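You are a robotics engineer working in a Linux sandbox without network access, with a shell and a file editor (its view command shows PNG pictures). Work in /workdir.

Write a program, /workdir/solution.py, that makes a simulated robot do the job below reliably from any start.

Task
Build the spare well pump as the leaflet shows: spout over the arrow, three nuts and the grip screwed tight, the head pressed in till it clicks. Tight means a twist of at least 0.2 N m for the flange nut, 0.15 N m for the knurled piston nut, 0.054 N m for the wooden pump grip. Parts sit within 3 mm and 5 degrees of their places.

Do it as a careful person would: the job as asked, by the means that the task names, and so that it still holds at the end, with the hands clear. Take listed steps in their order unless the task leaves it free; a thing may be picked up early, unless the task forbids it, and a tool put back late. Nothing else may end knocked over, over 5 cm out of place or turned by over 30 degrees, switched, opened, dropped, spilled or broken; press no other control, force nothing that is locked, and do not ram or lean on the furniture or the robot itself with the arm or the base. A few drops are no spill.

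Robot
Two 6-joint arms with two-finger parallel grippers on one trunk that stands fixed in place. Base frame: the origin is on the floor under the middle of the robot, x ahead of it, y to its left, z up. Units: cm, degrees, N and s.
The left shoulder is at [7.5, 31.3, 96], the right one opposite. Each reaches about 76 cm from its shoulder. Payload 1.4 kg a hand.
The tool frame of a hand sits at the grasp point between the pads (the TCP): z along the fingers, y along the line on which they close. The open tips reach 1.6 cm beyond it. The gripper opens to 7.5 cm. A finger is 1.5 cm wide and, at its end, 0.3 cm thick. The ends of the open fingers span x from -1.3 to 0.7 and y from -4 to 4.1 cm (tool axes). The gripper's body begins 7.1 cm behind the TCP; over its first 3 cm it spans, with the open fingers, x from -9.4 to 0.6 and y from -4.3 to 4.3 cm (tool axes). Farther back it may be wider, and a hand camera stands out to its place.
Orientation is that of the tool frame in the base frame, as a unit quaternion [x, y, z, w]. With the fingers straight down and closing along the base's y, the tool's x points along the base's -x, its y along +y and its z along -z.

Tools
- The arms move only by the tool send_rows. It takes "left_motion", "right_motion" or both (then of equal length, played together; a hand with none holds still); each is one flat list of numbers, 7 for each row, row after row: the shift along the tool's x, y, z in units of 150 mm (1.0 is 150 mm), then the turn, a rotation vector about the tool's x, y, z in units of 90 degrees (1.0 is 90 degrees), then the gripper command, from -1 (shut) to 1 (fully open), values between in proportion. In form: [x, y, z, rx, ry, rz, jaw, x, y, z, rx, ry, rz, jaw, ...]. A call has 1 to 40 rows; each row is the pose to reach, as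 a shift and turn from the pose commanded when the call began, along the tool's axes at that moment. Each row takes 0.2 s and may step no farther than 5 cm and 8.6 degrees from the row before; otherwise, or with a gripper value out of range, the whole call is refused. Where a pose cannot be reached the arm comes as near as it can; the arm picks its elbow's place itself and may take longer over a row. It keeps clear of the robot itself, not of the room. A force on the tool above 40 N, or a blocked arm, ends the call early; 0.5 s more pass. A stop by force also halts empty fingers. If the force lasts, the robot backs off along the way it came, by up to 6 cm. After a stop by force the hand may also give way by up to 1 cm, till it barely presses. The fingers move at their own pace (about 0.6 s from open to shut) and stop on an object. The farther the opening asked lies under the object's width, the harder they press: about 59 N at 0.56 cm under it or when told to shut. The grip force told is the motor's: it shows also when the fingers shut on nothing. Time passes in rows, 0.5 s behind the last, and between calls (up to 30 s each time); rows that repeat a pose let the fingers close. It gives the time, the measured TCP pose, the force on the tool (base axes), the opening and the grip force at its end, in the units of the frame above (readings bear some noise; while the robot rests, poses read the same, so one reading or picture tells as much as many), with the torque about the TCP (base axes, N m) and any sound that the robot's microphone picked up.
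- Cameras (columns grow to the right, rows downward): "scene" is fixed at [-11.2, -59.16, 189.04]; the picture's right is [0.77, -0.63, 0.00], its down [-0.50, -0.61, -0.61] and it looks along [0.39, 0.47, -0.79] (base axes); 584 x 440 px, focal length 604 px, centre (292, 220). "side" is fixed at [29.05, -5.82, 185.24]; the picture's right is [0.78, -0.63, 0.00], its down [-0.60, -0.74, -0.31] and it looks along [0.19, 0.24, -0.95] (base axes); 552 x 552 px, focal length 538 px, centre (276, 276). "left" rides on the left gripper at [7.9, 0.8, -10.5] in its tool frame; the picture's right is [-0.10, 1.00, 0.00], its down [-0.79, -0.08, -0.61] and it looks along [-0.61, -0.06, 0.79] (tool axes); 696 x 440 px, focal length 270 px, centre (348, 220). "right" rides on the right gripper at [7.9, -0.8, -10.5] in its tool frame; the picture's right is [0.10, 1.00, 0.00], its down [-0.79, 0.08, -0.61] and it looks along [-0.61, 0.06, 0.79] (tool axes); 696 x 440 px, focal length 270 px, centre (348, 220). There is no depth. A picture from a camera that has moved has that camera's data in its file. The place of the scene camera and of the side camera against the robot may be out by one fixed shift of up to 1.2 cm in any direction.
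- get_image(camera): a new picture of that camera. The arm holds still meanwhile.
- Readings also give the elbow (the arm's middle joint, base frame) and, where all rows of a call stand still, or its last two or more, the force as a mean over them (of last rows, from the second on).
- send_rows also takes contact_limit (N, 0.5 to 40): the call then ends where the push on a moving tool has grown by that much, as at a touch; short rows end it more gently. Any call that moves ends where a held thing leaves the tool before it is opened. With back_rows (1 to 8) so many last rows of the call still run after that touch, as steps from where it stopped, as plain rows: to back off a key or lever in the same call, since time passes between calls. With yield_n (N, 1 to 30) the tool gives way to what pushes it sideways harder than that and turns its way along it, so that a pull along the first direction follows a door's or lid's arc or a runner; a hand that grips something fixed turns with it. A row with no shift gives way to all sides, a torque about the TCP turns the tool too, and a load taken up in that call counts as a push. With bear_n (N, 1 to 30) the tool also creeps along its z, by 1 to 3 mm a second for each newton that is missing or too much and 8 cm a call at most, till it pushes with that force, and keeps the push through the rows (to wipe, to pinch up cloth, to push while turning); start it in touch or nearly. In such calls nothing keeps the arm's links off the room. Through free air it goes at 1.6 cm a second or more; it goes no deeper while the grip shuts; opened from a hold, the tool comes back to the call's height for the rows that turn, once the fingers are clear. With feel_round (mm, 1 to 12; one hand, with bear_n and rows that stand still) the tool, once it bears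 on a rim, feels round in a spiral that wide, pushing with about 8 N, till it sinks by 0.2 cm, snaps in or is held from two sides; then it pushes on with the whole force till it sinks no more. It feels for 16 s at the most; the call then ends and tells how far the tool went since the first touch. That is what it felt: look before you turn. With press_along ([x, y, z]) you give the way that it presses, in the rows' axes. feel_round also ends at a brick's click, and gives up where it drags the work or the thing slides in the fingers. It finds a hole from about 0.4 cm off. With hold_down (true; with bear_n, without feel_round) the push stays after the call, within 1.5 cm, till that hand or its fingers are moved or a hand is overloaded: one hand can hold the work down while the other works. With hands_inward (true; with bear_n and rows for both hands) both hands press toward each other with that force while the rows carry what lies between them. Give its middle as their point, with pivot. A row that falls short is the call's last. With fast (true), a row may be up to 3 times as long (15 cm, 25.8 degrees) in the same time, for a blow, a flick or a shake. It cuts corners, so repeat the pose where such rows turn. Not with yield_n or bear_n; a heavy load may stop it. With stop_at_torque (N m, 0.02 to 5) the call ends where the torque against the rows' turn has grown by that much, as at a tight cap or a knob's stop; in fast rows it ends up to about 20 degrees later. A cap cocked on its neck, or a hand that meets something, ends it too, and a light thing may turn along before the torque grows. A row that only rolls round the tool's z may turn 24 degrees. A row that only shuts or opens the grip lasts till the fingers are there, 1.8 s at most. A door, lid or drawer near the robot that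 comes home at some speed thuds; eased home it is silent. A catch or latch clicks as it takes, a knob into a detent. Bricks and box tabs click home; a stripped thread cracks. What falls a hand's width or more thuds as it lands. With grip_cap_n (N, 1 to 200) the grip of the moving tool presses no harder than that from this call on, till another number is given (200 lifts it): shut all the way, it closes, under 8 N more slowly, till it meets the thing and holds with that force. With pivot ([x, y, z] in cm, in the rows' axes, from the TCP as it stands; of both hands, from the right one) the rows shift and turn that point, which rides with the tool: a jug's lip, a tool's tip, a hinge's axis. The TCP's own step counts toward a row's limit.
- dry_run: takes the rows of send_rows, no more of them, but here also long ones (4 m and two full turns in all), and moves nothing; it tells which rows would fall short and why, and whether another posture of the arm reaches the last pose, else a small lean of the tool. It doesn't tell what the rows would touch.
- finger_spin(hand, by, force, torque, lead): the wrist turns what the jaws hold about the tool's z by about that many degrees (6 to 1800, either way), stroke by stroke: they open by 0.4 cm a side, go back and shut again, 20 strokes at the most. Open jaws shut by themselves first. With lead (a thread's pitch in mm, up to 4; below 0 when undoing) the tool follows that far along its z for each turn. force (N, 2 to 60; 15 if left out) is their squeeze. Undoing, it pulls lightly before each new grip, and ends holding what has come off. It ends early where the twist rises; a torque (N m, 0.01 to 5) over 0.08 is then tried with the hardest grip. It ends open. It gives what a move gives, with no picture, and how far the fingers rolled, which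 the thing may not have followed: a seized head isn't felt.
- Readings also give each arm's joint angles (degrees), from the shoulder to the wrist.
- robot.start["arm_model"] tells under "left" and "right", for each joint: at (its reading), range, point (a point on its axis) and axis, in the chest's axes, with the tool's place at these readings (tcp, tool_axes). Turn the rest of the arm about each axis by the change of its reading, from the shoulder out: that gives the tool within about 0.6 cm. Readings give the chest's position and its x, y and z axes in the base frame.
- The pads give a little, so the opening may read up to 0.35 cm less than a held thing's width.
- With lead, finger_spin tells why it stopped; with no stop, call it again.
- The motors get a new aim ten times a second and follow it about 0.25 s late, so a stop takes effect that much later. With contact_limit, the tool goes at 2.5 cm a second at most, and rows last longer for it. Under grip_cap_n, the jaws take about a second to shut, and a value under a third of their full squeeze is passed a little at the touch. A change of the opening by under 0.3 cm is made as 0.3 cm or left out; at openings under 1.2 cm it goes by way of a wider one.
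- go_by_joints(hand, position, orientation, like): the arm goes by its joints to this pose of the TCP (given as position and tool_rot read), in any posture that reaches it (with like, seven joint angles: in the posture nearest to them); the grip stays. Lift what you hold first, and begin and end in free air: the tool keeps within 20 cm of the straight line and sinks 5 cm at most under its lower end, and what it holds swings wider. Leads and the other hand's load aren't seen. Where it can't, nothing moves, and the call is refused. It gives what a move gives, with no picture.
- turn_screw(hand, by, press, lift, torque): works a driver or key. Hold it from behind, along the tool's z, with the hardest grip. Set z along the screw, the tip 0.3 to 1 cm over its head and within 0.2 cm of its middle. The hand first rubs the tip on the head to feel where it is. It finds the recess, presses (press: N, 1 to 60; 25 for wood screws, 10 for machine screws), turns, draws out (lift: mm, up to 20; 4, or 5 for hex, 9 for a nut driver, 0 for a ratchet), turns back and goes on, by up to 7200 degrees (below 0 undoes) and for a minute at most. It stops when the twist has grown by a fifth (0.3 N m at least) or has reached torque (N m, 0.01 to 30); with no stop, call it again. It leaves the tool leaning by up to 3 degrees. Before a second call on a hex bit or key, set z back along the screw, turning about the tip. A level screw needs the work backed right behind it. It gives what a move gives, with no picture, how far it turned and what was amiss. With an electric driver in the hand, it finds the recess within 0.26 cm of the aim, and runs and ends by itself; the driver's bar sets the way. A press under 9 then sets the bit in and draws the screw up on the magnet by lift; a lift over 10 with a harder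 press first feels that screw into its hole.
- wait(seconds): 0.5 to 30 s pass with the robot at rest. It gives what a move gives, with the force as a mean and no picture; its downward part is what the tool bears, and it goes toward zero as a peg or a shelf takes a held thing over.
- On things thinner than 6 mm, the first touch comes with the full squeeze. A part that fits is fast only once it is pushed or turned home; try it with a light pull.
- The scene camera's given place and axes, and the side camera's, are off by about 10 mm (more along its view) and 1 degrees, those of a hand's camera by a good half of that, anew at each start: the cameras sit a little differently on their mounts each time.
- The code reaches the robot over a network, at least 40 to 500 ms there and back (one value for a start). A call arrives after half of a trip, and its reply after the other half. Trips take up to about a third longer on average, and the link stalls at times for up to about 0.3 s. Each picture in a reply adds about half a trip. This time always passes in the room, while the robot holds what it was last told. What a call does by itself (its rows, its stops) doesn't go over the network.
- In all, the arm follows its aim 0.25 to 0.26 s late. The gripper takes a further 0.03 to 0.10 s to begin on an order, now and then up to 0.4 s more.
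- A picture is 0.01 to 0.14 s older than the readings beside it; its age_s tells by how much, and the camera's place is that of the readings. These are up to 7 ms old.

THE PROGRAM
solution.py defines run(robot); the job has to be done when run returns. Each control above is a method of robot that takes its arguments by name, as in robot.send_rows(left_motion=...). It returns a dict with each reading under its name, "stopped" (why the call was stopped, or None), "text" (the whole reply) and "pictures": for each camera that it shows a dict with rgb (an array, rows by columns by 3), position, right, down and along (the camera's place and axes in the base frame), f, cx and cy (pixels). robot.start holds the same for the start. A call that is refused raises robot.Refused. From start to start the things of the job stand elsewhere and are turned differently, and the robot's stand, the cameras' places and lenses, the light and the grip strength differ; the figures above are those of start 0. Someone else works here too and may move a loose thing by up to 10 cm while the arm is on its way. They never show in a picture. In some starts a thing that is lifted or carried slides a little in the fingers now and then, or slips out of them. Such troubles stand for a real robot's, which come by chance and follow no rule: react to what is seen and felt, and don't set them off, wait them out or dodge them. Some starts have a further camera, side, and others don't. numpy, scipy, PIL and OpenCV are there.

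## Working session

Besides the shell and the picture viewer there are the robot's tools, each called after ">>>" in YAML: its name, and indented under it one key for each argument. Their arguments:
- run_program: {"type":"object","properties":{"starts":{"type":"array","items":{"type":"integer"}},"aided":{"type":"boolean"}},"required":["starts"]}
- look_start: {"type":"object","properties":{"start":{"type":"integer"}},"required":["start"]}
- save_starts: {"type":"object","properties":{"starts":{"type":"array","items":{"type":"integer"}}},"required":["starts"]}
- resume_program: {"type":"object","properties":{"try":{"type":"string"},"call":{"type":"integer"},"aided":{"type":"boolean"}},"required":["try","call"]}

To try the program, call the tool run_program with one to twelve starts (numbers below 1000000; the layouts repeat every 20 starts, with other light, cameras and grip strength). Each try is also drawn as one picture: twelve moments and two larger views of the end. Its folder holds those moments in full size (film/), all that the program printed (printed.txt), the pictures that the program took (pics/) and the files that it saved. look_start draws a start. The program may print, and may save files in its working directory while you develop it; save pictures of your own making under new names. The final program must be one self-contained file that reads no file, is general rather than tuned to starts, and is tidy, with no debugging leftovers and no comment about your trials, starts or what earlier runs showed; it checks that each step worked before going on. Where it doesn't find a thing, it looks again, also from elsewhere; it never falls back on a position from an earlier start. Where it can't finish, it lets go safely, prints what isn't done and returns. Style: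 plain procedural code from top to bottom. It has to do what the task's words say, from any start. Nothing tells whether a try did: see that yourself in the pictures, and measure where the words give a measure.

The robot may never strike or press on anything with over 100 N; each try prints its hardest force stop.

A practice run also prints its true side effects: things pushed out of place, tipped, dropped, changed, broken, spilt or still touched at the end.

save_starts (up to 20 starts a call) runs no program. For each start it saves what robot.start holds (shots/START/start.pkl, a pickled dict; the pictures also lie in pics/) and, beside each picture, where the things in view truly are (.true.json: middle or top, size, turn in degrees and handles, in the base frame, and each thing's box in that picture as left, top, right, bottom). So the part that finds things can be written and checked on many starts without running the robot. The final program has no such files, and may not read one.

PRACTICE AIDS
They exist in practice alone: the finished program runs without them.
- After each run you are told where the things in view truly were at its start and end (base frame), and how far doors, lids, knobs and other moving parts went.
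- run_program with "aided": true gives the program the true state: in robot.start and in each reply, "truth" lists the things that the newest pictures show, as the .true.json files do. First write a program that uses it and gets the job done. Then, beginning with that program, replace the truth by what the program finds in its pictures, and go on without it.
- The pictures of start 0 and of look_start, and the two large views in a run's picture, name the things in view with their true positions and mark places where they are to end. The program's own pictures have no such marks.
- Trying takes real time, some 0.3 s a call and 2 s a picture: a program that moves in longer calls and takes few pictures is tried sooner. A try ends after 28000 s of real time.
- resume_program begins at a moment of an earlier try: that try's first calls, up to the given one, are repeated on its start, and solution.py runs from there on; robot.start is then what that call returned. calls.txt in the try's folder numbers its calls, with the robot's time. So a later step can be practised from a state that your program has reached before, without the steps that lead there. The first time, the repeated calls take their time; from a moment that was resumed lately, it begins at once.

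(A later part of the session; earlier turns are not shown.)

View /workdir/v/a.png

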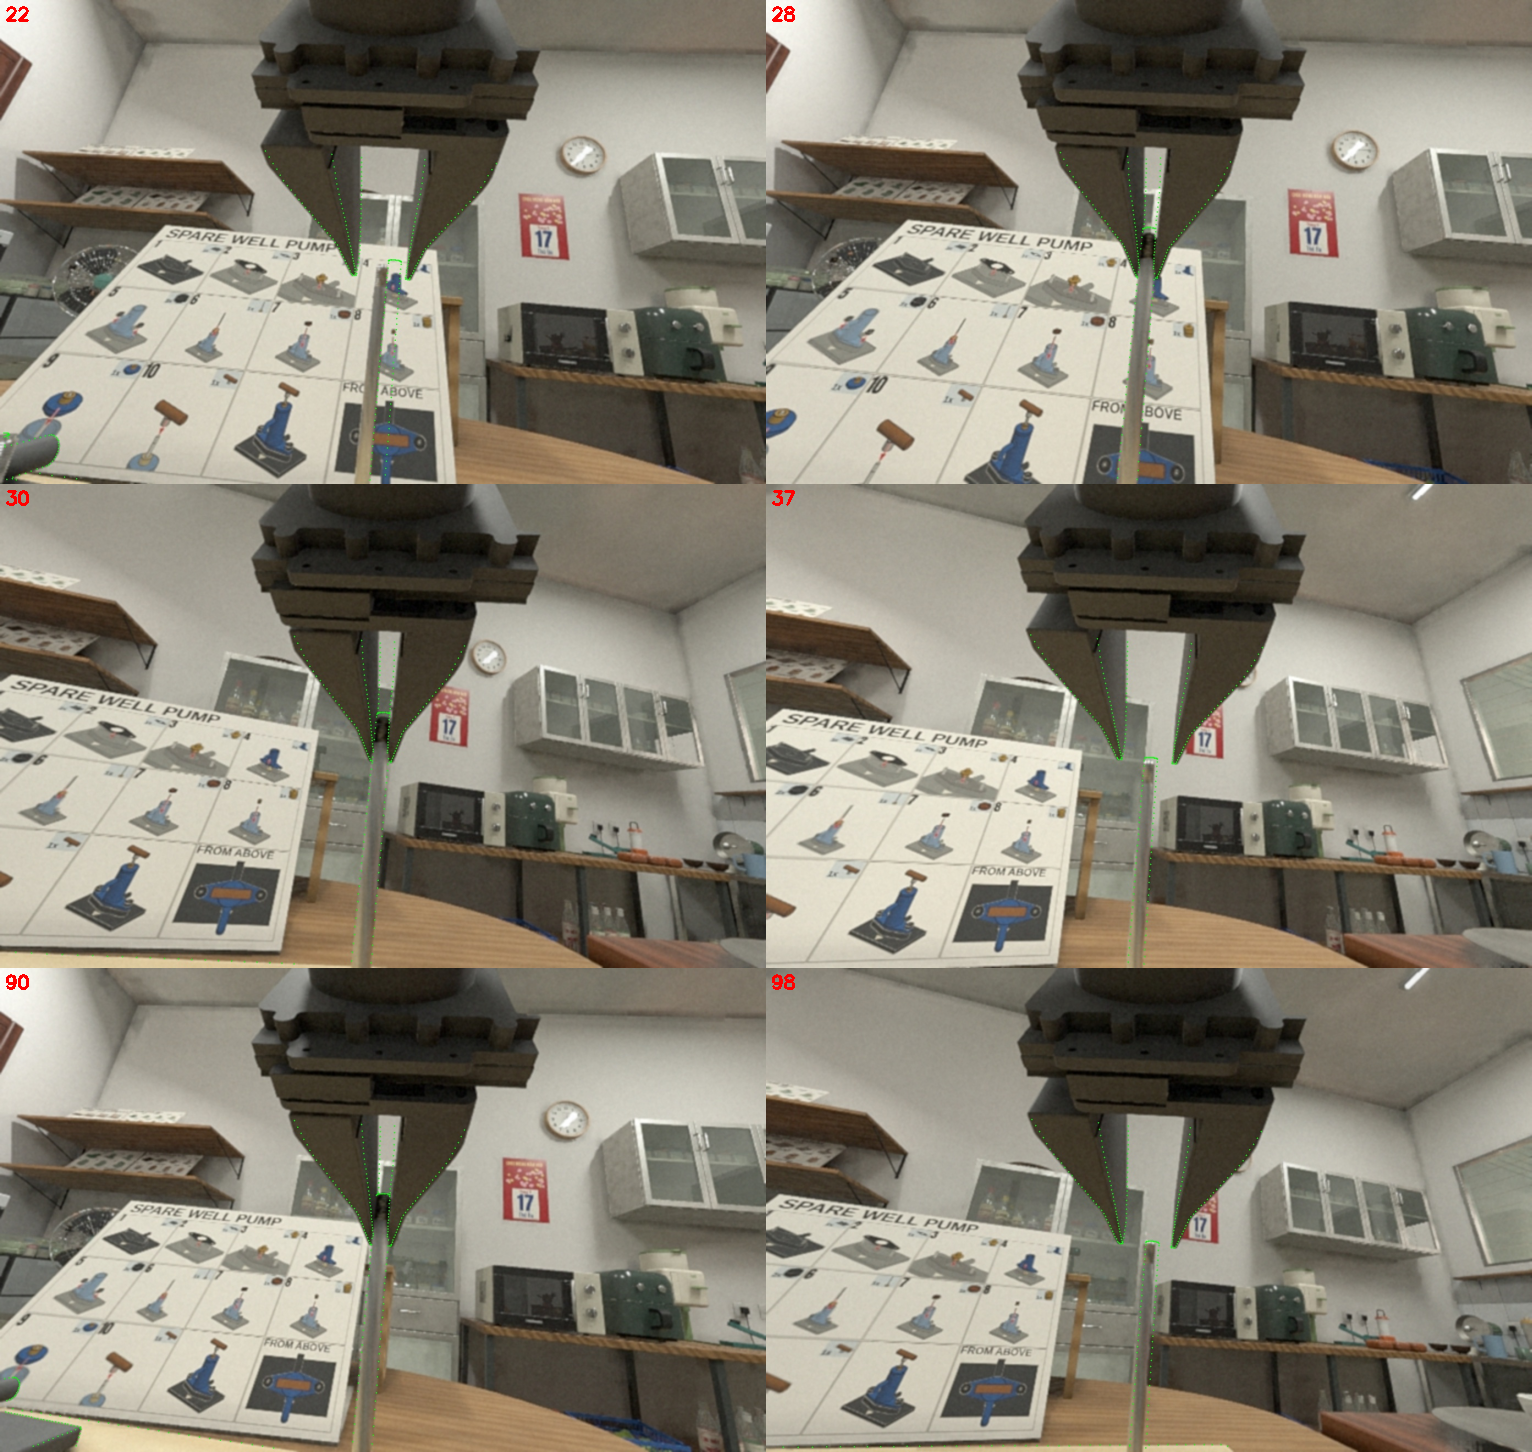

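```bash
cd /workdir; ls; wc -l src/*.py; cat src/a_geometry.py src/b_shapes.py src/c_arm.py
```

```text
__pycache__
dev
lg.sh
mk.sh
pics
runs
shots
solution.py
src
start0
v
   185 src/a_geometry.py
    78 src/b_shapes.py
    66 src/c_arm.py
   131 src/d_estimate.py
   228 src/e_vision.py
   203 src/f_find.py
   104 src/g_plan.py
   165 src/h_move.py
   475 src/i_handle.py
   138 src/j_screw.py
   132 src/k_foot.py
   226 src/l_steps.py
   145 src/m_run.py
  2276 total
"""Builds the spare well pump with two arms and their hand cameras.

Lengths are in cm and angles in degrees; poses are 4 x 4 matrices in the base frame.
One Kalman filter holds the errors of both arms and the poses of all parts, and every
picture corrects it by fitting the edges of the parts' shapes.
"""
from collections import Counter
from functools import partial
from itertools import product
from types import SimpleNamespace

import cv2
import numpy as np
from scipy.spatial.transform import Rotation

X, Y, Z = np.eye(3)
TABLE_TOP, BOARD_TOP = 72.0, 73.2
HANDS = ('left', 'right')
SIDE = {'left': 1.0, 'right': -1.0}
OTHER = {'left': 'right', 'right': 'left'}
world = SimpleNamespace()


class Trouble(Exception):
    """A step did not work."""


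# ---------------------------------------------------------------- geometry

def unit(v):
    v = np.asarray(v, float)
    return v / np.maximum(norm(v)[..., None], 1e-12)


def norm(v):
    return np.linalg.norm(v, axis=-1)


def wrap(angle):
    return (angle + 180) % 360 - 180


def bearing(v):
    return np.degrees(np.arctan2(v[..., 1], v[..., 0]))


def between(a, b):
    return np.degrees(np.arccos(np.clip(unit(a) @ unit(b), -1, 1)))


def shift(x=0.0, y=0.0, z=0.0):
    T = np.eye(4)
    T[:3, 3] = x, y, z
    return T


def turn(axis, degrees, about=(0.0, 0.0, 0.0)):
    T = np.eye(4)
    T[:3, :3] = cv2.Rodrigues(np.radians(degrees) * np.asarray(axis, float))[0]
    T[:3, 3] = about - T[:3, :3] @ about
    return T


def pose(step):
    """The pose for a shift and a rotation vector."""
    return shift(*step[:3]) @ turn(step[3:], 1.0)


def step_of(T):
    return np.r_[T[:3, 3], Rotation.from_matrix(T[:3, :3]).as_rotvec(degrees=True)]


def inverse(T):
    return np.linalg.inv(T)


def apply(T, points):
    return np.asarray(points, float) @ T[:3, :3].T + T[:3, 3]


def glide(start, end, step=3.0, angle=7.0):
    """Evenly spaced poses on the straight way from start to end."""
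    whole = step_of(inverse(start) @ end)
    count = int(np.ceil(max(norm(whole[:3]) / step, norm(whole[3:]) / angle, 1)))
    return [start @ pose(whole * i / count) for i in range(1, count + 1)]


def twists(T):
    """Maps a small step in the frame T to a twist about the base frame's origin."""
    A = np.zeros((6, 6))
    A[:3, :3] = T[:3, :3]
    A[3:, 3:] = np.radians(T[:3, :3])
    A[:3, 3:] = np.cross(T[:3, 3], A[3:, 3:].T).T
    return A


def circle(radius, z, x=0.0, y=0.0, corners=36):
    a = np.arange(corners) * 2 * np.pi / corners
    return np.c_[x + radius * np.cos(a), y + radius * np.sin(a), np.full(corners, float(z))]


def level(points, z):
    return np.c_[np.array(points, float), np.full(len(points), float(z))]


def rectangle(x0, x1, y0, y1):
    return [(x1, y0), (x1, y1), (x0, y1), (x0, y0)]


def loft(low, high, colour, frame=np.eye(4), rims=(True, True)):
    """A convex solid between two outlines, with the edges that a camera can see on it."""
    low, high = apply(frame, low), apply(frame, high)
    after = np.roll(np.arange(len(low)), -1)
    sides = unit(np.cross(low[after] + high[after] - low - high, high + high[after] - low - low[after]))
    up = np.tile(frame[:3, 2], (len(low), 1))
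    corners = np.vstack([low, high])
    normals = np.vstack([sides, -up[:1], up[:1]])
    edges = [(low[after], high[after], sides, sides[after], (sides * sides[after]).sum(1) < 0.9)]
    edges += [(rim, rim[after], sides, face, np.ones(len(rim), bool))
              for rim, face, seen in ((low, -up, rims[0]), (high, up, rims[1])) if seen]
    return SimpleNamespace(normals=normals, offsets=(normals @ corners.T).max(1), corners=corners, colour=colour,
                           middle=corners.mean(0), radius=norm(corners - corners.mean(0)).max(),
                           edges=[np.concatenate(column) for column in zip(*edges)])


def tube(radius, z0, z1, colour, x=0.0, y=0.0, **more):
    return loft(circle(radius, z0, x, y), circle(radius, z1, x, y), colour, **more)


def slab(outline, z0, z1, colour, **more):
    return loft(level(outline, z0), level(outline, z1), colour, **more)


def mark(outline, facing=1.0):
    """The rim of a hole or of a painted sign on a level face."""
    face = np.tile(Z * facing, (len(outline), 1))
    return SimpleNamespace(normals=None, colour=-1,
                           edges=[outline, np.roll(outline, -1, 0), face, face, np.ones(len(outline), bool)])


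def shape(pieces, spacing):
    """Joins solids and marks, and sets points along all their edges."""
    columns = []
    for piece in pieces:
        a, b, face1, face2, sharp = piece.edges
        count = np.ceil(norm(b - a) / spacing - 0.013).astype(int).clip(1)
        i = np.repeat(np.arange(len(a)), count)
        t = (np.arange(len(i)) - np.repeat(np.cumsum(count) - count, count) + 0.5) / count[i]
        columns.append((a[i] + (b - a)[i] * t[:, None], (b - a)[i] / count[i, None], face1[i], face2[i], sharp[i],
                        np.full(len(i), piece.colour)))
    at, along, face1, face2, sharp, colour = map(np.concatenate, zip(*columns))
    return SimpleNamespace(at=at, along=along, face1=face1, face2=face2, sharp=sharp, colour=colour,
                           solids=[piece for piece in pieces if piece.normals is not None])


def hidden(eye, points, bodies, colours=None):
    """Tells for each point whether one of the (shape, pose) bodies, or one of its colour, is between it and the eye."""
    result = np.zeros(len(points), bool)
    for body, T in bodies:
        back = inverse(T)
        start = apply(back, eye)
        ways = apply(back, points) - start
        rays = unit(ways)
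        for solid in body.solids:
            middle = solid.middle - start
            asked = ~result if colours is None else ~result & (colours == solid.colour)
            near = np.nonzero(asked & (middle @ middle - (rays @ middle) ** 2 < solid.radius ** 2))[0]
            if len(near):
                slope = ways[near] @ solid.normals.T
                t = (solid.offsets - 0.03 - solid.normals @ start) / np.where(np.abs(slope) < 1e-9, 1e-9, slope)
                result[near] = np.where(slope < 0, t, 0).max(1) < np.where(slope >= 0, t, 1).min(1).clip(max=1)
    return result


def distance(points, bodies, limit=3.0):
    """How far each point is from the nearest body, up to a limit; below zero inside of one."""
    result = np.full(len(points), limit)
    for body, T in bodies:
        for solid in body.solids:
            away = points - apply(T, solid.middle)
            near = np.nonzero(np.einsum('ij,ij->i', away, away) < (solid.radius + limit) ** 2)[0]
            if len(near):
                local = (points[near] - T[:3, 3]) @ T[:3, :3]
                result[near] = np.minimum(result[near], (local @ solid.normals.T - solid.offsets).max(1))
    return result

# ---------------------------------------------------------------- the shapes of the parts and of the hand

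# The rod's grey is either dark or bright like steel, which also stands for all other colours.
WOOD, DARK, BLUE, BRASS, LEATHER, HANDLE, TABLE, GREY, STEEL = range(9)
STUD_Y, STUD_TOP, FLANGE_TOP, GASKET_WIDTH, BARREL_HEIGHT, ROD_TOP = 6.6, 6.4, 3.5, 6.16, 12.45, 16.5
ALONG_X, ALONG_Y = turn(Y, 90), turn(X, -90)
OPEN = 7.5


def flange_outline():
    a = np.linspace(-1.32, 1.32, 11)
    end = np.c_[-1.28 * np.sin(a), STUD_Y + 1.28 * np.cos(a)]
    return np.vstack([(3.08, 0), end, (-3.08, 0), -end])


def gasket_shape(squash):
    """The rubber gasket, narrowed to some share of its width as it is between the fingers."""
    scale = (squash, 1, 1)
    holes = [circle(1.9, 0.3)] + [circle(0.54, 0.3, y=y, corners=16) for y in (STUD_Y, -STUD_Y)]
    return shape([slab(flange_outline() * scale[:2], 0, 0.3, DARK)] + [mark(hole * scale) for hole in holes], 0.3)


SHAPES = {
    'board': shape([slab(rectangle(-15.9, 15.9, -41.9, 41.9), -1.2, 0, WOOD, rims=(False, True))], 1.0),
    'foot': shape([slab(rectangle(-6.12, 6.12, -9.95, 9.95), 0, 1.42, DARK),
                   slab(flange_outline(), 1.42, FLANGE_TOP, DARK),
                   tube(0.36, FLANGE_TOP, STUD_TOP - 0.05, STEEL, y=STUD_Y),
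                   tube(0.36, FLANGE_TOP, STUD_TOP - 0.05, STEEL, y=-STUD_Y),
                   tube(0.92, -7.5, -2.5, DARK, x=-2.5, frame=ALONG_X, rims=(True, False)),
                   mark(circle(1.05, FLANGE_TOP)), mark(level([(3.43, 1.28), (3.43, -1.28), (5.5, 0)], 1.42))], 0.3),
    'gasket': gasket_shape(1.0),
    'barrel': shape([slab(flange_outline(), 0, 0.74, BLUE), tube(2.78, 0.74, BARREL_HEIGHT, BLUE),
                     tube(0.92, 2.3, 6.2, BLUE, x=-9.55, frame=ALONG_X, rims=(False, False)),
                     tube(0.92, 7.18, 9.4, BLUE, x=7.13, rims=(True, False)),
                     mark(circle(2.22, BARREL_HEIGHT)), mark(circle(0.51, 0.74, y=STUD_Y, corners=16)),
                     mark(circle(0.51, 0.74, y=-STUD_Y, corners=16))], 0.3),
    'poppet': shape([tube(0.87, 0, 1.54, BRASS, rims=(True, False)), tube(1.52, 1.54, 1.94, BRASS),
                     tube(0.63, 1.94, 3.23, BRASS)], 0.2),
    'nut': shape([tube(0.79, 0, 0.5, DARK, rims=(True, False)), tube(1.31, 0.5, 1.57, DARK),
                  mark(circle(0.4, 1.57, corners=16))], 0.2),
    'piston': shape([tube(2.03, 0, 1.39, BRASS), tube(0.39, 1.39, ROD_TOP - 0.05, GREY)], 0.3),
    'seal': shape([tube(2.12, 0, 1.35, LEATHER)], 0.2),
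    'knurl': shape([tube(1.19, 0, 2.58, BRASS), mark(circle(0.39, 2.58, corners=16)),
                    mark(circle(0.39, 0, corners=16), -1)], 0.2),
    'head': shape([tube(2.1, 0, 0.78, BLUE, rims=(True, False)), tube(2.88, 0.78, 1.5, BLUE),
                   tube(1.03, 1.5, 2.73, BRASS), mark(circle(0.43, 2.73, corners=16))], 0.2),
    'grip': shape([tube(0.86, 0, 1.8, STEEL, rims=(True, False)),
                   tube(1.08, -4.43, 4.43, HANDLE, y=-2.77, frame=ALONG_Y)], 0.2),
}
SHAPES['nut1'] = SHAPES['nut2'] = SHAPES['nut']
DISC = shape([tube(2.03, 0, 1.39, BRASS)], 0.3)
FAR_STUD = {key: shape([tube(1.3, 0, STUD_TOP, STEEL, y=y)], 5.0) for key, y in (('stud1', STUD_Y), ('stud2', -STUD_Y))}
LARGE_PARTS = ('foot', 'barrel', 'gasket', 'head', 'grip')
SMALL_PARTS = ('piston', 'poppet', 'knurl', 'seal', 'nut1', 'nut2')
PARTS = ('foot', 'gasket', 'barrel', 'poppet', 'nut1', 'nut2', 'piston', 'seal', 'knurl', 'head', 'grip')

# Cuts through a finger: z, x of its back and of its front, y of its inner and of its outer face.
FINGER_CUTS = ((-6.1, -7.5, 0.92, 0.15, 2.3), (-4.66, -5.57, 0.91, 0.15, 2.0), (-2.98, -3.92, 0.92, 0.06, 1.29),
               (-1.32, -2.76, 0.89, 0.02, 0.61), (1.24, -0.56, 0.87, -0.04, 0.16), (1.6, -0.26, 0.69, 0.0, 0.16))


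def finger_shape(side, cuts):
    outlines = [level(rectangle(back, front, *sorted((side * inner, side * outer))), z)
                for z, back, front, inner, outer in cuts]
    return shape([loft(low, high, DARK, rims=(False, high is outlines[-1]))
                  for low, high in zip(outlines, outlines[1:])], 0.25)


FINGERS = {side: finger_shape(side, FINGER_CUTS) for side in (1, -1)}
CARRIAGE = shape([slab(rectangle(-9.4, 0.9, -3.6, 3.6), -10, -5.9, DARK)], 5.0)


def hand_bodies(T, gap):
    """The two fingers and their carriages."""
    return [(body, T @ shift(y=side * (gap / 2 + out))) for side in (1, -1)
            for body, out in ((FINGERS[side], 0), (CARRIAGE, -0.6))]


# ---------------------------------------------------------------- the arm

LINKS = (((0, 0, 0), 2, 0), ((2, 0, 0), 1, 0), ((0, 0, 26.4), 1, -90), ((24.5, 0, 6), 1, -90),
         ((0, 0, -7.4), 0, 0), ((0, 0, 0), 2, 0))
WRIST = np.array([-4.4, 0, -16.63])
WRIST_TO_TOOL = shift(*WRIST) @ turn(Y, 180)
MASSES = (0.0, 1.4, 1.0, 0.45, 0.4, 0.8)
LENS = {hand: shift(7.9, 0.8 * s, -10.5) @ turn(Z, 90 + 5.61 * s) @ turn(X, -37.75) for hand, s in SIDE.items()}


def shoulder(hand):
    return np.array([6.0, 30 * SIDE[hand], 96.0])


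def chain(hand, angles):
    """The tool's pose, each joint's twist per degree, and the torque that gravity puts on each joint."""
    T, points, axes = shift(*shoulder(hand)), [], []
    for (offset, axis, zero), angle in zip(LINKS, angles):
        T = T @ shift(*offset) @ turn(np.eye(3)[axis], angle + zero)
        points.append(T[:3, 3])
        axes.append(T[:3, axis])
    T, points, axes = T @ WRIST_TO_TOOL, np.array(points), np.array(axes)
    centres = np.vstack([(points[:5] + points[1:]) / 2, apply(T, (-4, 0, -9))])
    moments = np.cross(centres[None] - points[:, None], -0.0981 * Z) * np.triu(np.ones((6, 1)) * MASSES)[..., None]
    return T, np.radians(np.c_[np.cross(points, axes), axes].T), (moments.sum(1) * axes).sum(1)


def joints(hand, T):
    """Joint angles for one tool pose or many, and by how many degrees they stay inside their ranges."""
    R = T[..., :3, :3]
    wrist = T[..., :3, 3] + R @ WRIST - shoulder(hand)
    base = np.arctan2(wrist[..., 1], wrist[..., 0])
    c, s = np.cos(base)[..., None], np.sin(base)[..., None]
    out, across, up = c * R[..., 0, :] + s * R[..., 1, :], c * R[..., 1, :] - s * R[..., 0, :], R[..., 2, :]
    tilt = np.arctan2(out[..., 2], up[..., 2]) % (2 * np.pi)
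    swing = np.arcsin(across[..., 2].clip(-1, 1))
    c, s = -np.cos(tilt), -np.sin(tilt)
    roll = np.arctan2(-np.cos(swing) * across[..., 0] - np.sin(swing) * (s * out[..., 0] + c * up[..., 0]),
                      s * up[..., 0] - c * out[..., 0])
    r = np.hypot(wrist[..., 0], wrist[..., 1]) - 2 - 7.4 * np.sin(tilt)
    h = wrist[..., 2] - 7.4 * np.cos(tilt)
    span = np.hypot(r, h)
    bend = np.arccos(((span ** 2 - 26.4 ** 2 - 25.224 ** 2) / (2 * 26.4 * 25.224)).clip(-1, 1))
    lift = np.arctan2(r, h) - np.arctan2(25.224 * np.sin(bend), 26.4 + 25.224 * np.cos(bend))
    elbow = bend + np.radians(13.76)
    q = np.degrees(np.stack([base, lift, elbow, tilt - lift - elbow, swing, roll], -1))
    room = np.min(np.array([110, 88, 160, 88, 88, 118]) - np.abs(q), -1)
    return q, np.minimum(room, 5 * (51.3 - span))


def forearm(hand, T):
    """For many tool poses, points along the forearm and the wrist."""
    base, lift, elbow, wrist = np.radians(joints(hand, T)[0].T[:4])
    out = np.c_[np.cos(base), np.sin(base), 0 * base]
    bend = shoulder(hand) + out * (2 + 26.4 * np.sin(lift))[:, None] + Z * 26.4 * np.cos(lift)[:, None]
    centre = T[:, :3, 3] + T[:, :3, :3] @ WRIST
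    tilt = (lift + elbow + wrist)[:, None]
    joint = centre - 7.4 * (out * np.sin(tilt) + Z * np.cos(tilt))
    return np.stack([joint + share * (bend - joint) for share in (0, 0.25, 0.5, 0.75, 1)], 1)


def aim(point, heading, pitch):
    """A tool pose with level jaws; its fingers lean from straight down by pitch, toward heading."""
    return shift(*point) @ turn(Z, heading) @ turn(Y, 180 - pitch)
```

```bash
cd /workdir; cat src/d_estimate.py src/e_vision.py
```

```text
# ---------------------------------------------------------------- the filter

FRAMES = ('left lens', 'right lens', 'board') + PARTS
# An arm's unknowns: joint offsets, play that changes as it moves, bending per N m, and the shift of its base.
ARM_GUESS = np.r_[np.zeros(12), 0, 0.04, 0.08, 0.25, 0.3, 0, np.zeros(3)]
PLAY = np.array([0.04, 0.04, 0.06, 0.12, 0.12, 0.2])
ARM_DOUBT = np.r_[0.5, 0.5, 0.5, 3, 3, 3, PLAY, 0.001, 0.03, 0.04, 0.15, 0.15, 0.15, 1, 1, 1]
SLOTS = {hand: slice(21 * i, 21 * i + 21) for i, hand in enumerate(HANDS)}
SLOTS.update({name: slice(42 + 6 * i, 48 + 6 * i) for i, name in enumerate(FRAMES)})
UNKNOWNS = 42 + 6 * len(FRAMES)


def start_filter(start):
    world.doubt = np.diag(np.r_[ARM_DOUBT, ARM_DOUBT, np.ones(UNKNOWNS - 42)] ** 2)
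    world.errors = {hand: ARM_GUESS.copy() for hand in HANDS}
    world.frames, world.read, world.gap, world.wood, world.covered = {}, {}, {}, {}, set()
    for hand in HANDS:
        world.read[hand], world.gap[hand] = read_pose(start, hand), start[hand + '_finger_gap']
        set_frame(hand + ' lens', hand, LENS[hand], (0.45, 0.45, 0.9, 0.5, 0.5, 0.5))


def read_pose(reply, hand):
    T = shift(*reply[hand + '_position'])
    T[:3, :3] = Rotation.from_quat(reply[hand + '_tool_rot']).as_matrix()
    return T


def note_pose(hand, read):
    """Takes in a hand's new reading; the farther it went, the less is known of the play in its joints."""
    moved = step_of(inverse(world.read[hand]) @ read)
    keep = np.exp(-(norm(moved[:3]) + norm(moved[3:]) / 3) / 25)
    play = np.arange(6, 12) + SLOTS[hand].start
    world.errors[hand][6:12] *= keep
    world.doubt[play] *= keep
    world.doubt[:, play] *= keep
    world.doubt[play, play] += (1 - keep ** 2) * PLAY ** 2
    world.read[hand] = read


def true_tool(hand, read, errors):
    q = joints(hand, read)[0]
    ideal, _, torque = chain(hand, q)
    T, axes, _ = chain(hand, q + errors[:6] + errors[6:12] + errors[12:18] * torque)
    return shift(*errors[18:]) @ T @ inverse(ideal) @ read, np.c_[axes, axes, axes * torque, np.eye(6, 3)]


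def reading_for(hand, T):
    """The pose that the arm has to read so that its tool truly is at T."""
    errors = world.errors[hand]
    T = shift(*-errors[18:]) @ T
    q = joints(hand, T)[0]
    ideal, _, torque = chain(hand, q)
    return chain(hand, q - errors[:6] - errors[6:12] - errors[12:18] * torque)[0] @ inverse(ideal) @ T


def locate(name, change=np.zeros(UNKNOWNS), known=None):
    """A frame's pose after a change of the unknowns, and its twist per unit of each unknown."""
    known = {} if known is None else known
    if name not in known:
        if name is None:
            T, J = np.eye(4), np.zeros((6, UNKNOWNS))
        elif name in HANDS:
            J = np.zeros((6, UNKNOWNS))
            T, J[:, SLOTS[name]] = true_tool(name, world.read[name], world.errors[name] + change[SLOTS[name]])
        else:
            T, J = locate(world.frames[name].parent, change, known)
            T, J = T @ world.frames[name].T @ pose(change[SLOTS[name]]), J.copy()
            J[:, SLOTS[name]] = twists(T)
        known[name] = T, J
    return known[name]


def where(name):
    return locate(name)[0]


def set_frame(name, parent, T, doubt):
    world.frames[name] = SimpleNamespace(parent=parent, T=T)
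    world.doubt[SLOTS[name]] = 0
    world.doubt[:, SLOTS[name]] = 0
    loosen(name, doubt)


def loosen(name, doubt, axes=None, company=()):
    """Allows that a thing has moved a little along and about its own axes, or the given ones, alone or in company."""
    spread, ways = np.zeros((UNKNOWNS, 6)), twists(where(name) if axes is None else axes) * doubt
    for mover in (name, *company):
        spread[SLOTS[mover]] = np.linalg.solve(twists(where(mover)), ways)
    world.doubt += spread @ spread.T


def things_may_slide(amount):
    """Allows that the foot has slid on the board, and the board with its load on the table."""
    if 'foot' in world.frames:
        doubt = np.array((0.1, 0.1, 0, 0, 0, 0.7)) * amount
        loosen('foot', doubt)
        loosen('board', doubt * (1, 1, 0, 0, 0, 0.2), None,
               [name for name in PARTS if name in world.frames and world.frames[name].parent is None])


def attach(name, parent):
    """Lets a thing ride with another parent from now on."""
    (T, J), (P, K) = locate(name), locate(parent)
    F = np.eye(UNKNOWNS)
    F[SLOTS[name]] = np.linalg.solve(twists(T), J - K)
    world.doubt = F @ world.doubt @ F.T
    world.frames[name] = SimpleNamespace(parent=parent, T=inverse(P) @ T)


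def commit(change, information):
    world.doubt = np.linalg.solve(np.eye(UNKNOWNS) + world.doubt @ information, world.doubt)
    world.doubt = (world.doubt + world.doubt.T) / 2
    for hand in HANDS:
        world.errors[hand] += change[SLOTS[hand]]
    for name, frame in world.frames.items():
        frame.T = frame.T @ pose(change[SLOTS[name]])


def learn(rows, misses, doubts):
    """Takes in measurements other than pictures: rows of a Jacobian, each with its miss and its doubt."""
    rows = np.array(rows) / np.array(doubts)[:, None]
    information = rows.T @ rows
    pull = rows.T @ (np.array(misses) / doubts)
    commit(np.linalg.solve(np.eye(UNKNOWNS) + world.doubt @ information, world.doubt @ pull), information)


def point_rows(name, point, other):
    """How a point that rides with one frame moves against another frame, per unit of each unknown."""
    return np.c_[np.eye(3), np.cross(point, np.eye(3)).T * -1] @ (locate(name)[1] - locate(other)[1])


# ---------------------------------------------------------------- fitting shapes to pictures

NUDGE = (0.2, 0.2, 0.2, 1.5, 1.5, 1.5)


def new_view(hand, picture):
    rgb = cv2.GaussianBlur(np.asarray(picture['rgb'], np.float32) / 255, (0, 0), 0.6)
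    return SimpleNamespace(hand=hand, rgb=rgb, tone=np.sqrt(rgb), f=picture['f'], T=where(hand + ' lens'),
                           centre=np.array([picture['cx'], picture['cy']]) - 0.5, colours=None,
                           read=dict(world.read), gap=dict(world.gap), hands=both_hands({}), tool=where(hand))


def project(view, points):
    seen = (np.asarray(points, float) - view.T[:3, 3]) @ view.T[:3, :3]
    return seen[..., :2] / np.maximum(seen[..., 2:], 0.5) * view.f + view.centre, seen[..., 2]


def in_picture(view, points):
    pixels, depth = project(view, points)
    return (depth > 2) & (pixels > 3).all(-1) & (pixels < 2 * view.centre - 3).all(-1)


def sample(image, pixels):
    columns = np.rint(pixels[..., 0]).astype(int).clip(0, image.shape[1] - 1)
    return np.rint(pixels[..., 1]).astype(int).clip(0, image.shape[0] - 1), columns


def trace(view, body, T, index):
    """Edge points of a shape in the picture, with their outward normals."""
    points = apply(T, body.at[index])
    pixels, depth = project(view, points)
    along = project(view, points + body.along[index] @ T[:3, :3].T)[0] - pixels
    normals = unit(np.c_[-along[:, 1], along[:, 0]])
    outward = project(view, points + 0.01 * (body.face1 + body.face2)[index] @ T[:3, :3].T)[0] - pixels
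    normals *= np.where((normals * outward).sum(1) < 0, -1, 1)[:, None]
    slope = np.c_[normals, -(normals * (pixels - view.centre)).sum(1) / view.f] @ view.T[:3, :3].T
    slope *= (view.f / depth)[:, None]
    return SimpleNamespace(points=points, pixels=pixels, depth=depth, normals=normals, length=norm(along),
                           rows=np.c_[slope, np.cross(points, slope)], colour=body.colour[index])


def facing_edges(view, body, T):
    """The edge points that face the camera, and which of them lie on a solid's outline."""
    toward = apply(inverse(T), view.T[:3, 3]) - body.at
    first, second = (toward * body.face1).sum(1) > 0, (toward * body.face2).sum(1) > 0
    index = np.nonzero((first != second) | (first & body.sharp))[0]
    index = index[in_picture(view, apply(T, body.at[index]))]
    return index, (first != second)[index]


def visible_edges(view, targets, bodies):
    """For each (shape, pose) target, its edge points that nothing hides or crowds, and which of them stand out."""
    found = [facing_edges(view, body, T) for body, T in targets]
    edges = [trace(view, body, T, index) for (body, T), (index, _) in zip(targets, found)]
    points = np.vstack([e.points for e in edges])
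    aside = np.vstack([unit(e.rows[:, :3]) * (1.5 * e.depth / view.f)[:, None] for e in edges])
    eye = view.T[:3, 3]
    blocked = hidden(eye, points, bodies)
    for side in (1, -1):
        free = np.nonzero(~blocked)[0]
        blocked[free] = hidden(eye, points[free] + side * aside[free] + 0.8 * unit(eye - points[free]), bodies)
    beyond = eye + 4 * (points + 1.4 * aside - eye)
    merged = hidden(eye, beyond, bodies, np.concatenate([e.colour for e in edges]))
    cuts = np.cumsum([len(index) for index, _ in found])[:-1]
    return [(index[~b], (outline & ~m)[~b])
            for (index, outline), b, m in zip(found, np.split(blocked, cuts), np.split(merged, cuts))]


def find_edges(view, edge, outline, spread):
    """How far outward the likeliest edge lies from each point, in pixels, and how clear it is."""
    reach = int(2.2 * spread + 5)
    steps = np.arange(-reach, reach + 1.0)
    line = edge.pixels[:, None] + steps[:, None] * edge.normals[:, None]
    aside = 1.2 * edge.normals[:, None, ::-1] * (-1, 1)
    tones = sum(cv2.remap(view.tone, (line + k * aside).astype(np.float32), None, cv2.INTER_LINEAR,
                          borderMode=cv2.BORDER_REPLICATE) for k in (-1, 0, 1)) / 3
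    rise = norm(tones[:, 2:] - tones[:, :-2])
    before, here, after = rise[:, 1:-3], rise[:, 2:-2], rise[:, 3:-1]
    clear = (here / 0.08).clip(0, 1) ** 2 * ((here >= after) & (here > before))
    if view.colours is not None:
        rows, columns = sample(view.tone, line)
        own = view.colours[rows, columns, edge.colour[:, None]]
        beyond = np.where(edge.colour[:, None] == WOOD, view.colours[rows, columns, TABLE], 1 - own)
        fits = np.maximum(own[:, :-6], own[:, 1:-5]) * np.maximum(beyond[:, 6:], beyond[:, 5:-1])
        floor = 0.3 if spread < 2.5 else 0.03
        clear = clear * np.where((outline & (edge.colour != STEEL))[:, None], floor + (1 - floor) * fits, floor)
    best = (np.sqrt(here * clear) * np.exp(-0.5 * (steps[3:-3] / (1.5 * spread)) ** 2)).argmax(1)
    i = np.arange(len(best))
    a, b, c = before[i, best], here[i, best], after[i, best]
    return steps[3:-3][best] + (0.5 * (a - c) / np.minimum(a - 2 * b + c, -1e-6)).clip(-0.5, 0.5), clear[i, best]


def scene_bodies(known, change=np.zeros(UNKNOWNS)):
    bodies = [(SHAPES[name], locate(name, change, known)[0]) for name in world.frames if name in SHAPES]
    return bodies + both_hands(known, change)


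def both_hands(known, change=np.zeros(UNKNOWNS)):
    return [body for hand in HANDS for body in hand_bodies(locate(hand, change, known)[0], world.gap[hand])]


def fit(view, names):
    """Fits the named things and the camera's own fingers to a picture, without changing the filter yet."""
    targets = [(name, SHAPES[name], np.eye(4)) for name in names]
    targets += [(view.hand, FINGERS[side], shift(y=side * world.gap[view.hand] / 2)) for side in (1, -1)]
    change, spreads, traces = np.zeros(UNKNOWNS), {}, {}
    for attempt in range(30):
        known = {}
        view.T, lens_rows = locate(view.hand + ' lens', change, known)
        placed = [(body, locate(name, change, known)[0] @ offset) for name, body, offset in targets]
        if attempt % 3 == 0:
            visible = visible_edges(view, placed, scene_bodies(known, change))
        information, pull = np.zeros((UNKNOWNS, UNKNOWNS)), np.zeros(UNKNOWNS)
        for i, ((name, _, _), (body, T), (index, outline)) in enumerate(zip(targets, placed, visible)):
            if name in HANDS:
                index = index[outline & (body.at[index, 2] > -4.6)]
                outline = np.ones(len(index), bool)
            if len(index) < 8:
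                continue
            edge, J = trace(view, body, T, index), known[name][1] - lens_rows
            if i not in spreads:
                spreads[i] = min(40, 1.5 * np.sqrt(np.mean((edge.rows @ J @ world.doubt @ J.T * edge.rows).sum(1))) + 1.5)
            misses, clear = find_edges(view, edge, outline, spreads[i])
            share = np.minimum(edge.length / 6, 1)
            weights = clear * share * min(1, 40 / share.sum()) / (1 + (misses / (0.8 * spreads[i])) ** 2) ** 2
            weights /= 0.3 ** 2 + (0.015 * view.f / edge.depth) ** 2 + (0.15 * (spreads[i] - 1)) ** 2
            sums = np.c_[edge.rows, outline].T @ (np.c_[edge.rows, outline, misses] * weights[:, None])
            # An outline may show a little too wide or too narrow, which must not be taken for nearness.
            sums -= np.outer(sums[:, 6], sums[6]) / (sums[6, 6] + (0.3 + 0.02 * view.f / edge.depth.mean()) ** -2)
            information += J.T @ sums[:6, :6] @ J
            pull += J.T @ sums[:6, 7]
            traces[name] = edge, outline, misses, clear
        change = np.linalg.solve(np.eye(UNKNOWNS) + world.doubt @ information, world.doubt @ (pull + information @ change))
        if attempt >= 4 and attempt % 3 == 1 and max(spreads.values(), default=1) <= 1:
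            break
        spreads = {i: max(1, 0.72 * spread) for i, spread in spreads.items()}
    return change, information, {name: judge(view, *traces[name]) for name in traces}


def judge(view, edge, outline, misses, clear):
    """How many pixels of a thing's edges should show, the share of them that is met, and of the right colour."""
    met = (np.abs(misses) < 1 + 0.04 * view.f / edge.depth) & (clear > 0.1)
    own = np.ones(len(met))
    if view.colours is not None:
        own = view.colours[sample(view.tone, edge.pixels - 2 * edge.normals) + (edge.colour,)]
    faint = ~met & ~outline & (own > 0.3)
    lengths, painted = edge.length * (1 - 0.85 * faint), outline & (edge.colour != STEEL)
    tint = np.average(own[painted], weights=edge.length[painted]) if painted.any() else 1.0
    return SimpleNamespace(size=lengths.sum(), met=np.average(met, weights=lengths), tint=tint)


def poor(verdict):
    return verdict.size > 20 and verdict.met + min(verdict.tint, 0.45) < 0.95


def agreement(report):
    """The share of the things' edges that is met."""
    verdicts = [verdict for name, verdict in report.items() if name not in HANDS]
    return (20 + sum(v.met * min(v.size, 300) for v in verdicts)) / (20 + sum(min(v.size, 300) for v in verdicts))


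def find_in_fingers(view, grasp, verdict):
    """Tries other ways in which a held part may have slid or swung between the pads, and keeps a clearly better one."""
    frame, doubt, down = world.frames[grasp.part], world.doubt.copy(), -where(view.hand)[2, :3] * (1, 0, 1)
    start, best = frame.T, (1.15 * verdict.size * (verdict.met - 0.3), frame.T, doubt)
    slacken(view.hand, 2)
    for slide, swing in product((0, 0.5, 1.1, -0.4), (0, -14, 14, -28, 28)):
        frame.T = shift(*slide * down) @ turn(Y, swing, grasp.pads) @ start
        change, _, report = fit(view, [grasp.part])
        verdict = report.get(grasp.part)
        if verdict and verdict.met > 0.8 and verdict.size * (verdict.met - 0.3) > best[0]:
            best = verdict.size * (verdict.met - 0.3), frame.T @ pose(change[SLOTS[grasp.part]]), world.doubt
    frame.T, world.doubt = best[1:]


def nudged(view, names, suspects):
    """Those of the suspects that fit the picture well once they are allowed to have moved a little."""
    doubt = world.doubt.copy()
    for name in suspects:
        loosen(name, NUDGE)
    report = fit(view, names)[2] if suspects else {}
    world.doubt = doubt
    return [name for name in suspects if name in report and report[name].met > 0.8 and not poor(report[name])]


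def digest(view):
    """Corrects the filter by a picture, leaving out what isn't where it should be; tells how each thing fits."""
    names = [name for name in world.frames if name in SHAPES and name not in world.covered]
    change, information, report = fit(view, names)
    grasp = world.grasp.get(view.hand)
    if grasp and grasp.part in report and report[grasp.part].met < 0.8:
        find_in_fingers(view, grasp, report[grasp.part])
        change, information, report = fit(view, names)
    if agreement(report) < 0.8:
        doubt = world.doubt.copy()
        play = np.arange(6, 12) + SLOTS[view.hand].start
        world.doubt[play, play] += (3 * PLAY) ** 2
        things_may_slide(4)
        wider = fit(view, names)
        if agreement(wider[2]) > agreement(report) + 0.08:
            change, information, report = wider
        else:
            world.doubt = doubt
    misfits = {name: report[name] for name in names if name in report and poor(report[name])}
    if misfits:
        for name in nudged(view, names, [name for name in misfits if name in PARTS]):
            loosen(name, NUDGE)
            del misfits[name]
        change, information, report = fit(view, [name for name in names if name not in misfits])
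    commit(change, information)
    view.T, view.hands = where(view.hand + ' lens'), both_hands({})
    return {**report, **misfits}


def digest_again(views):
    """Goes through earlier pictures once more, for things that have been found in them since."""
    now, reports = (dict(world.read), world.gap), []
    for view in views:
        for hand in HANDS:
            note_pose(hand, view.read[hand])
        world.gap = view.gap
        reports.append(digest(view))
    for hand in HANDS:
        note_pose(hand, now[0][hand])
    world.gap = now[1]
    return reports
```

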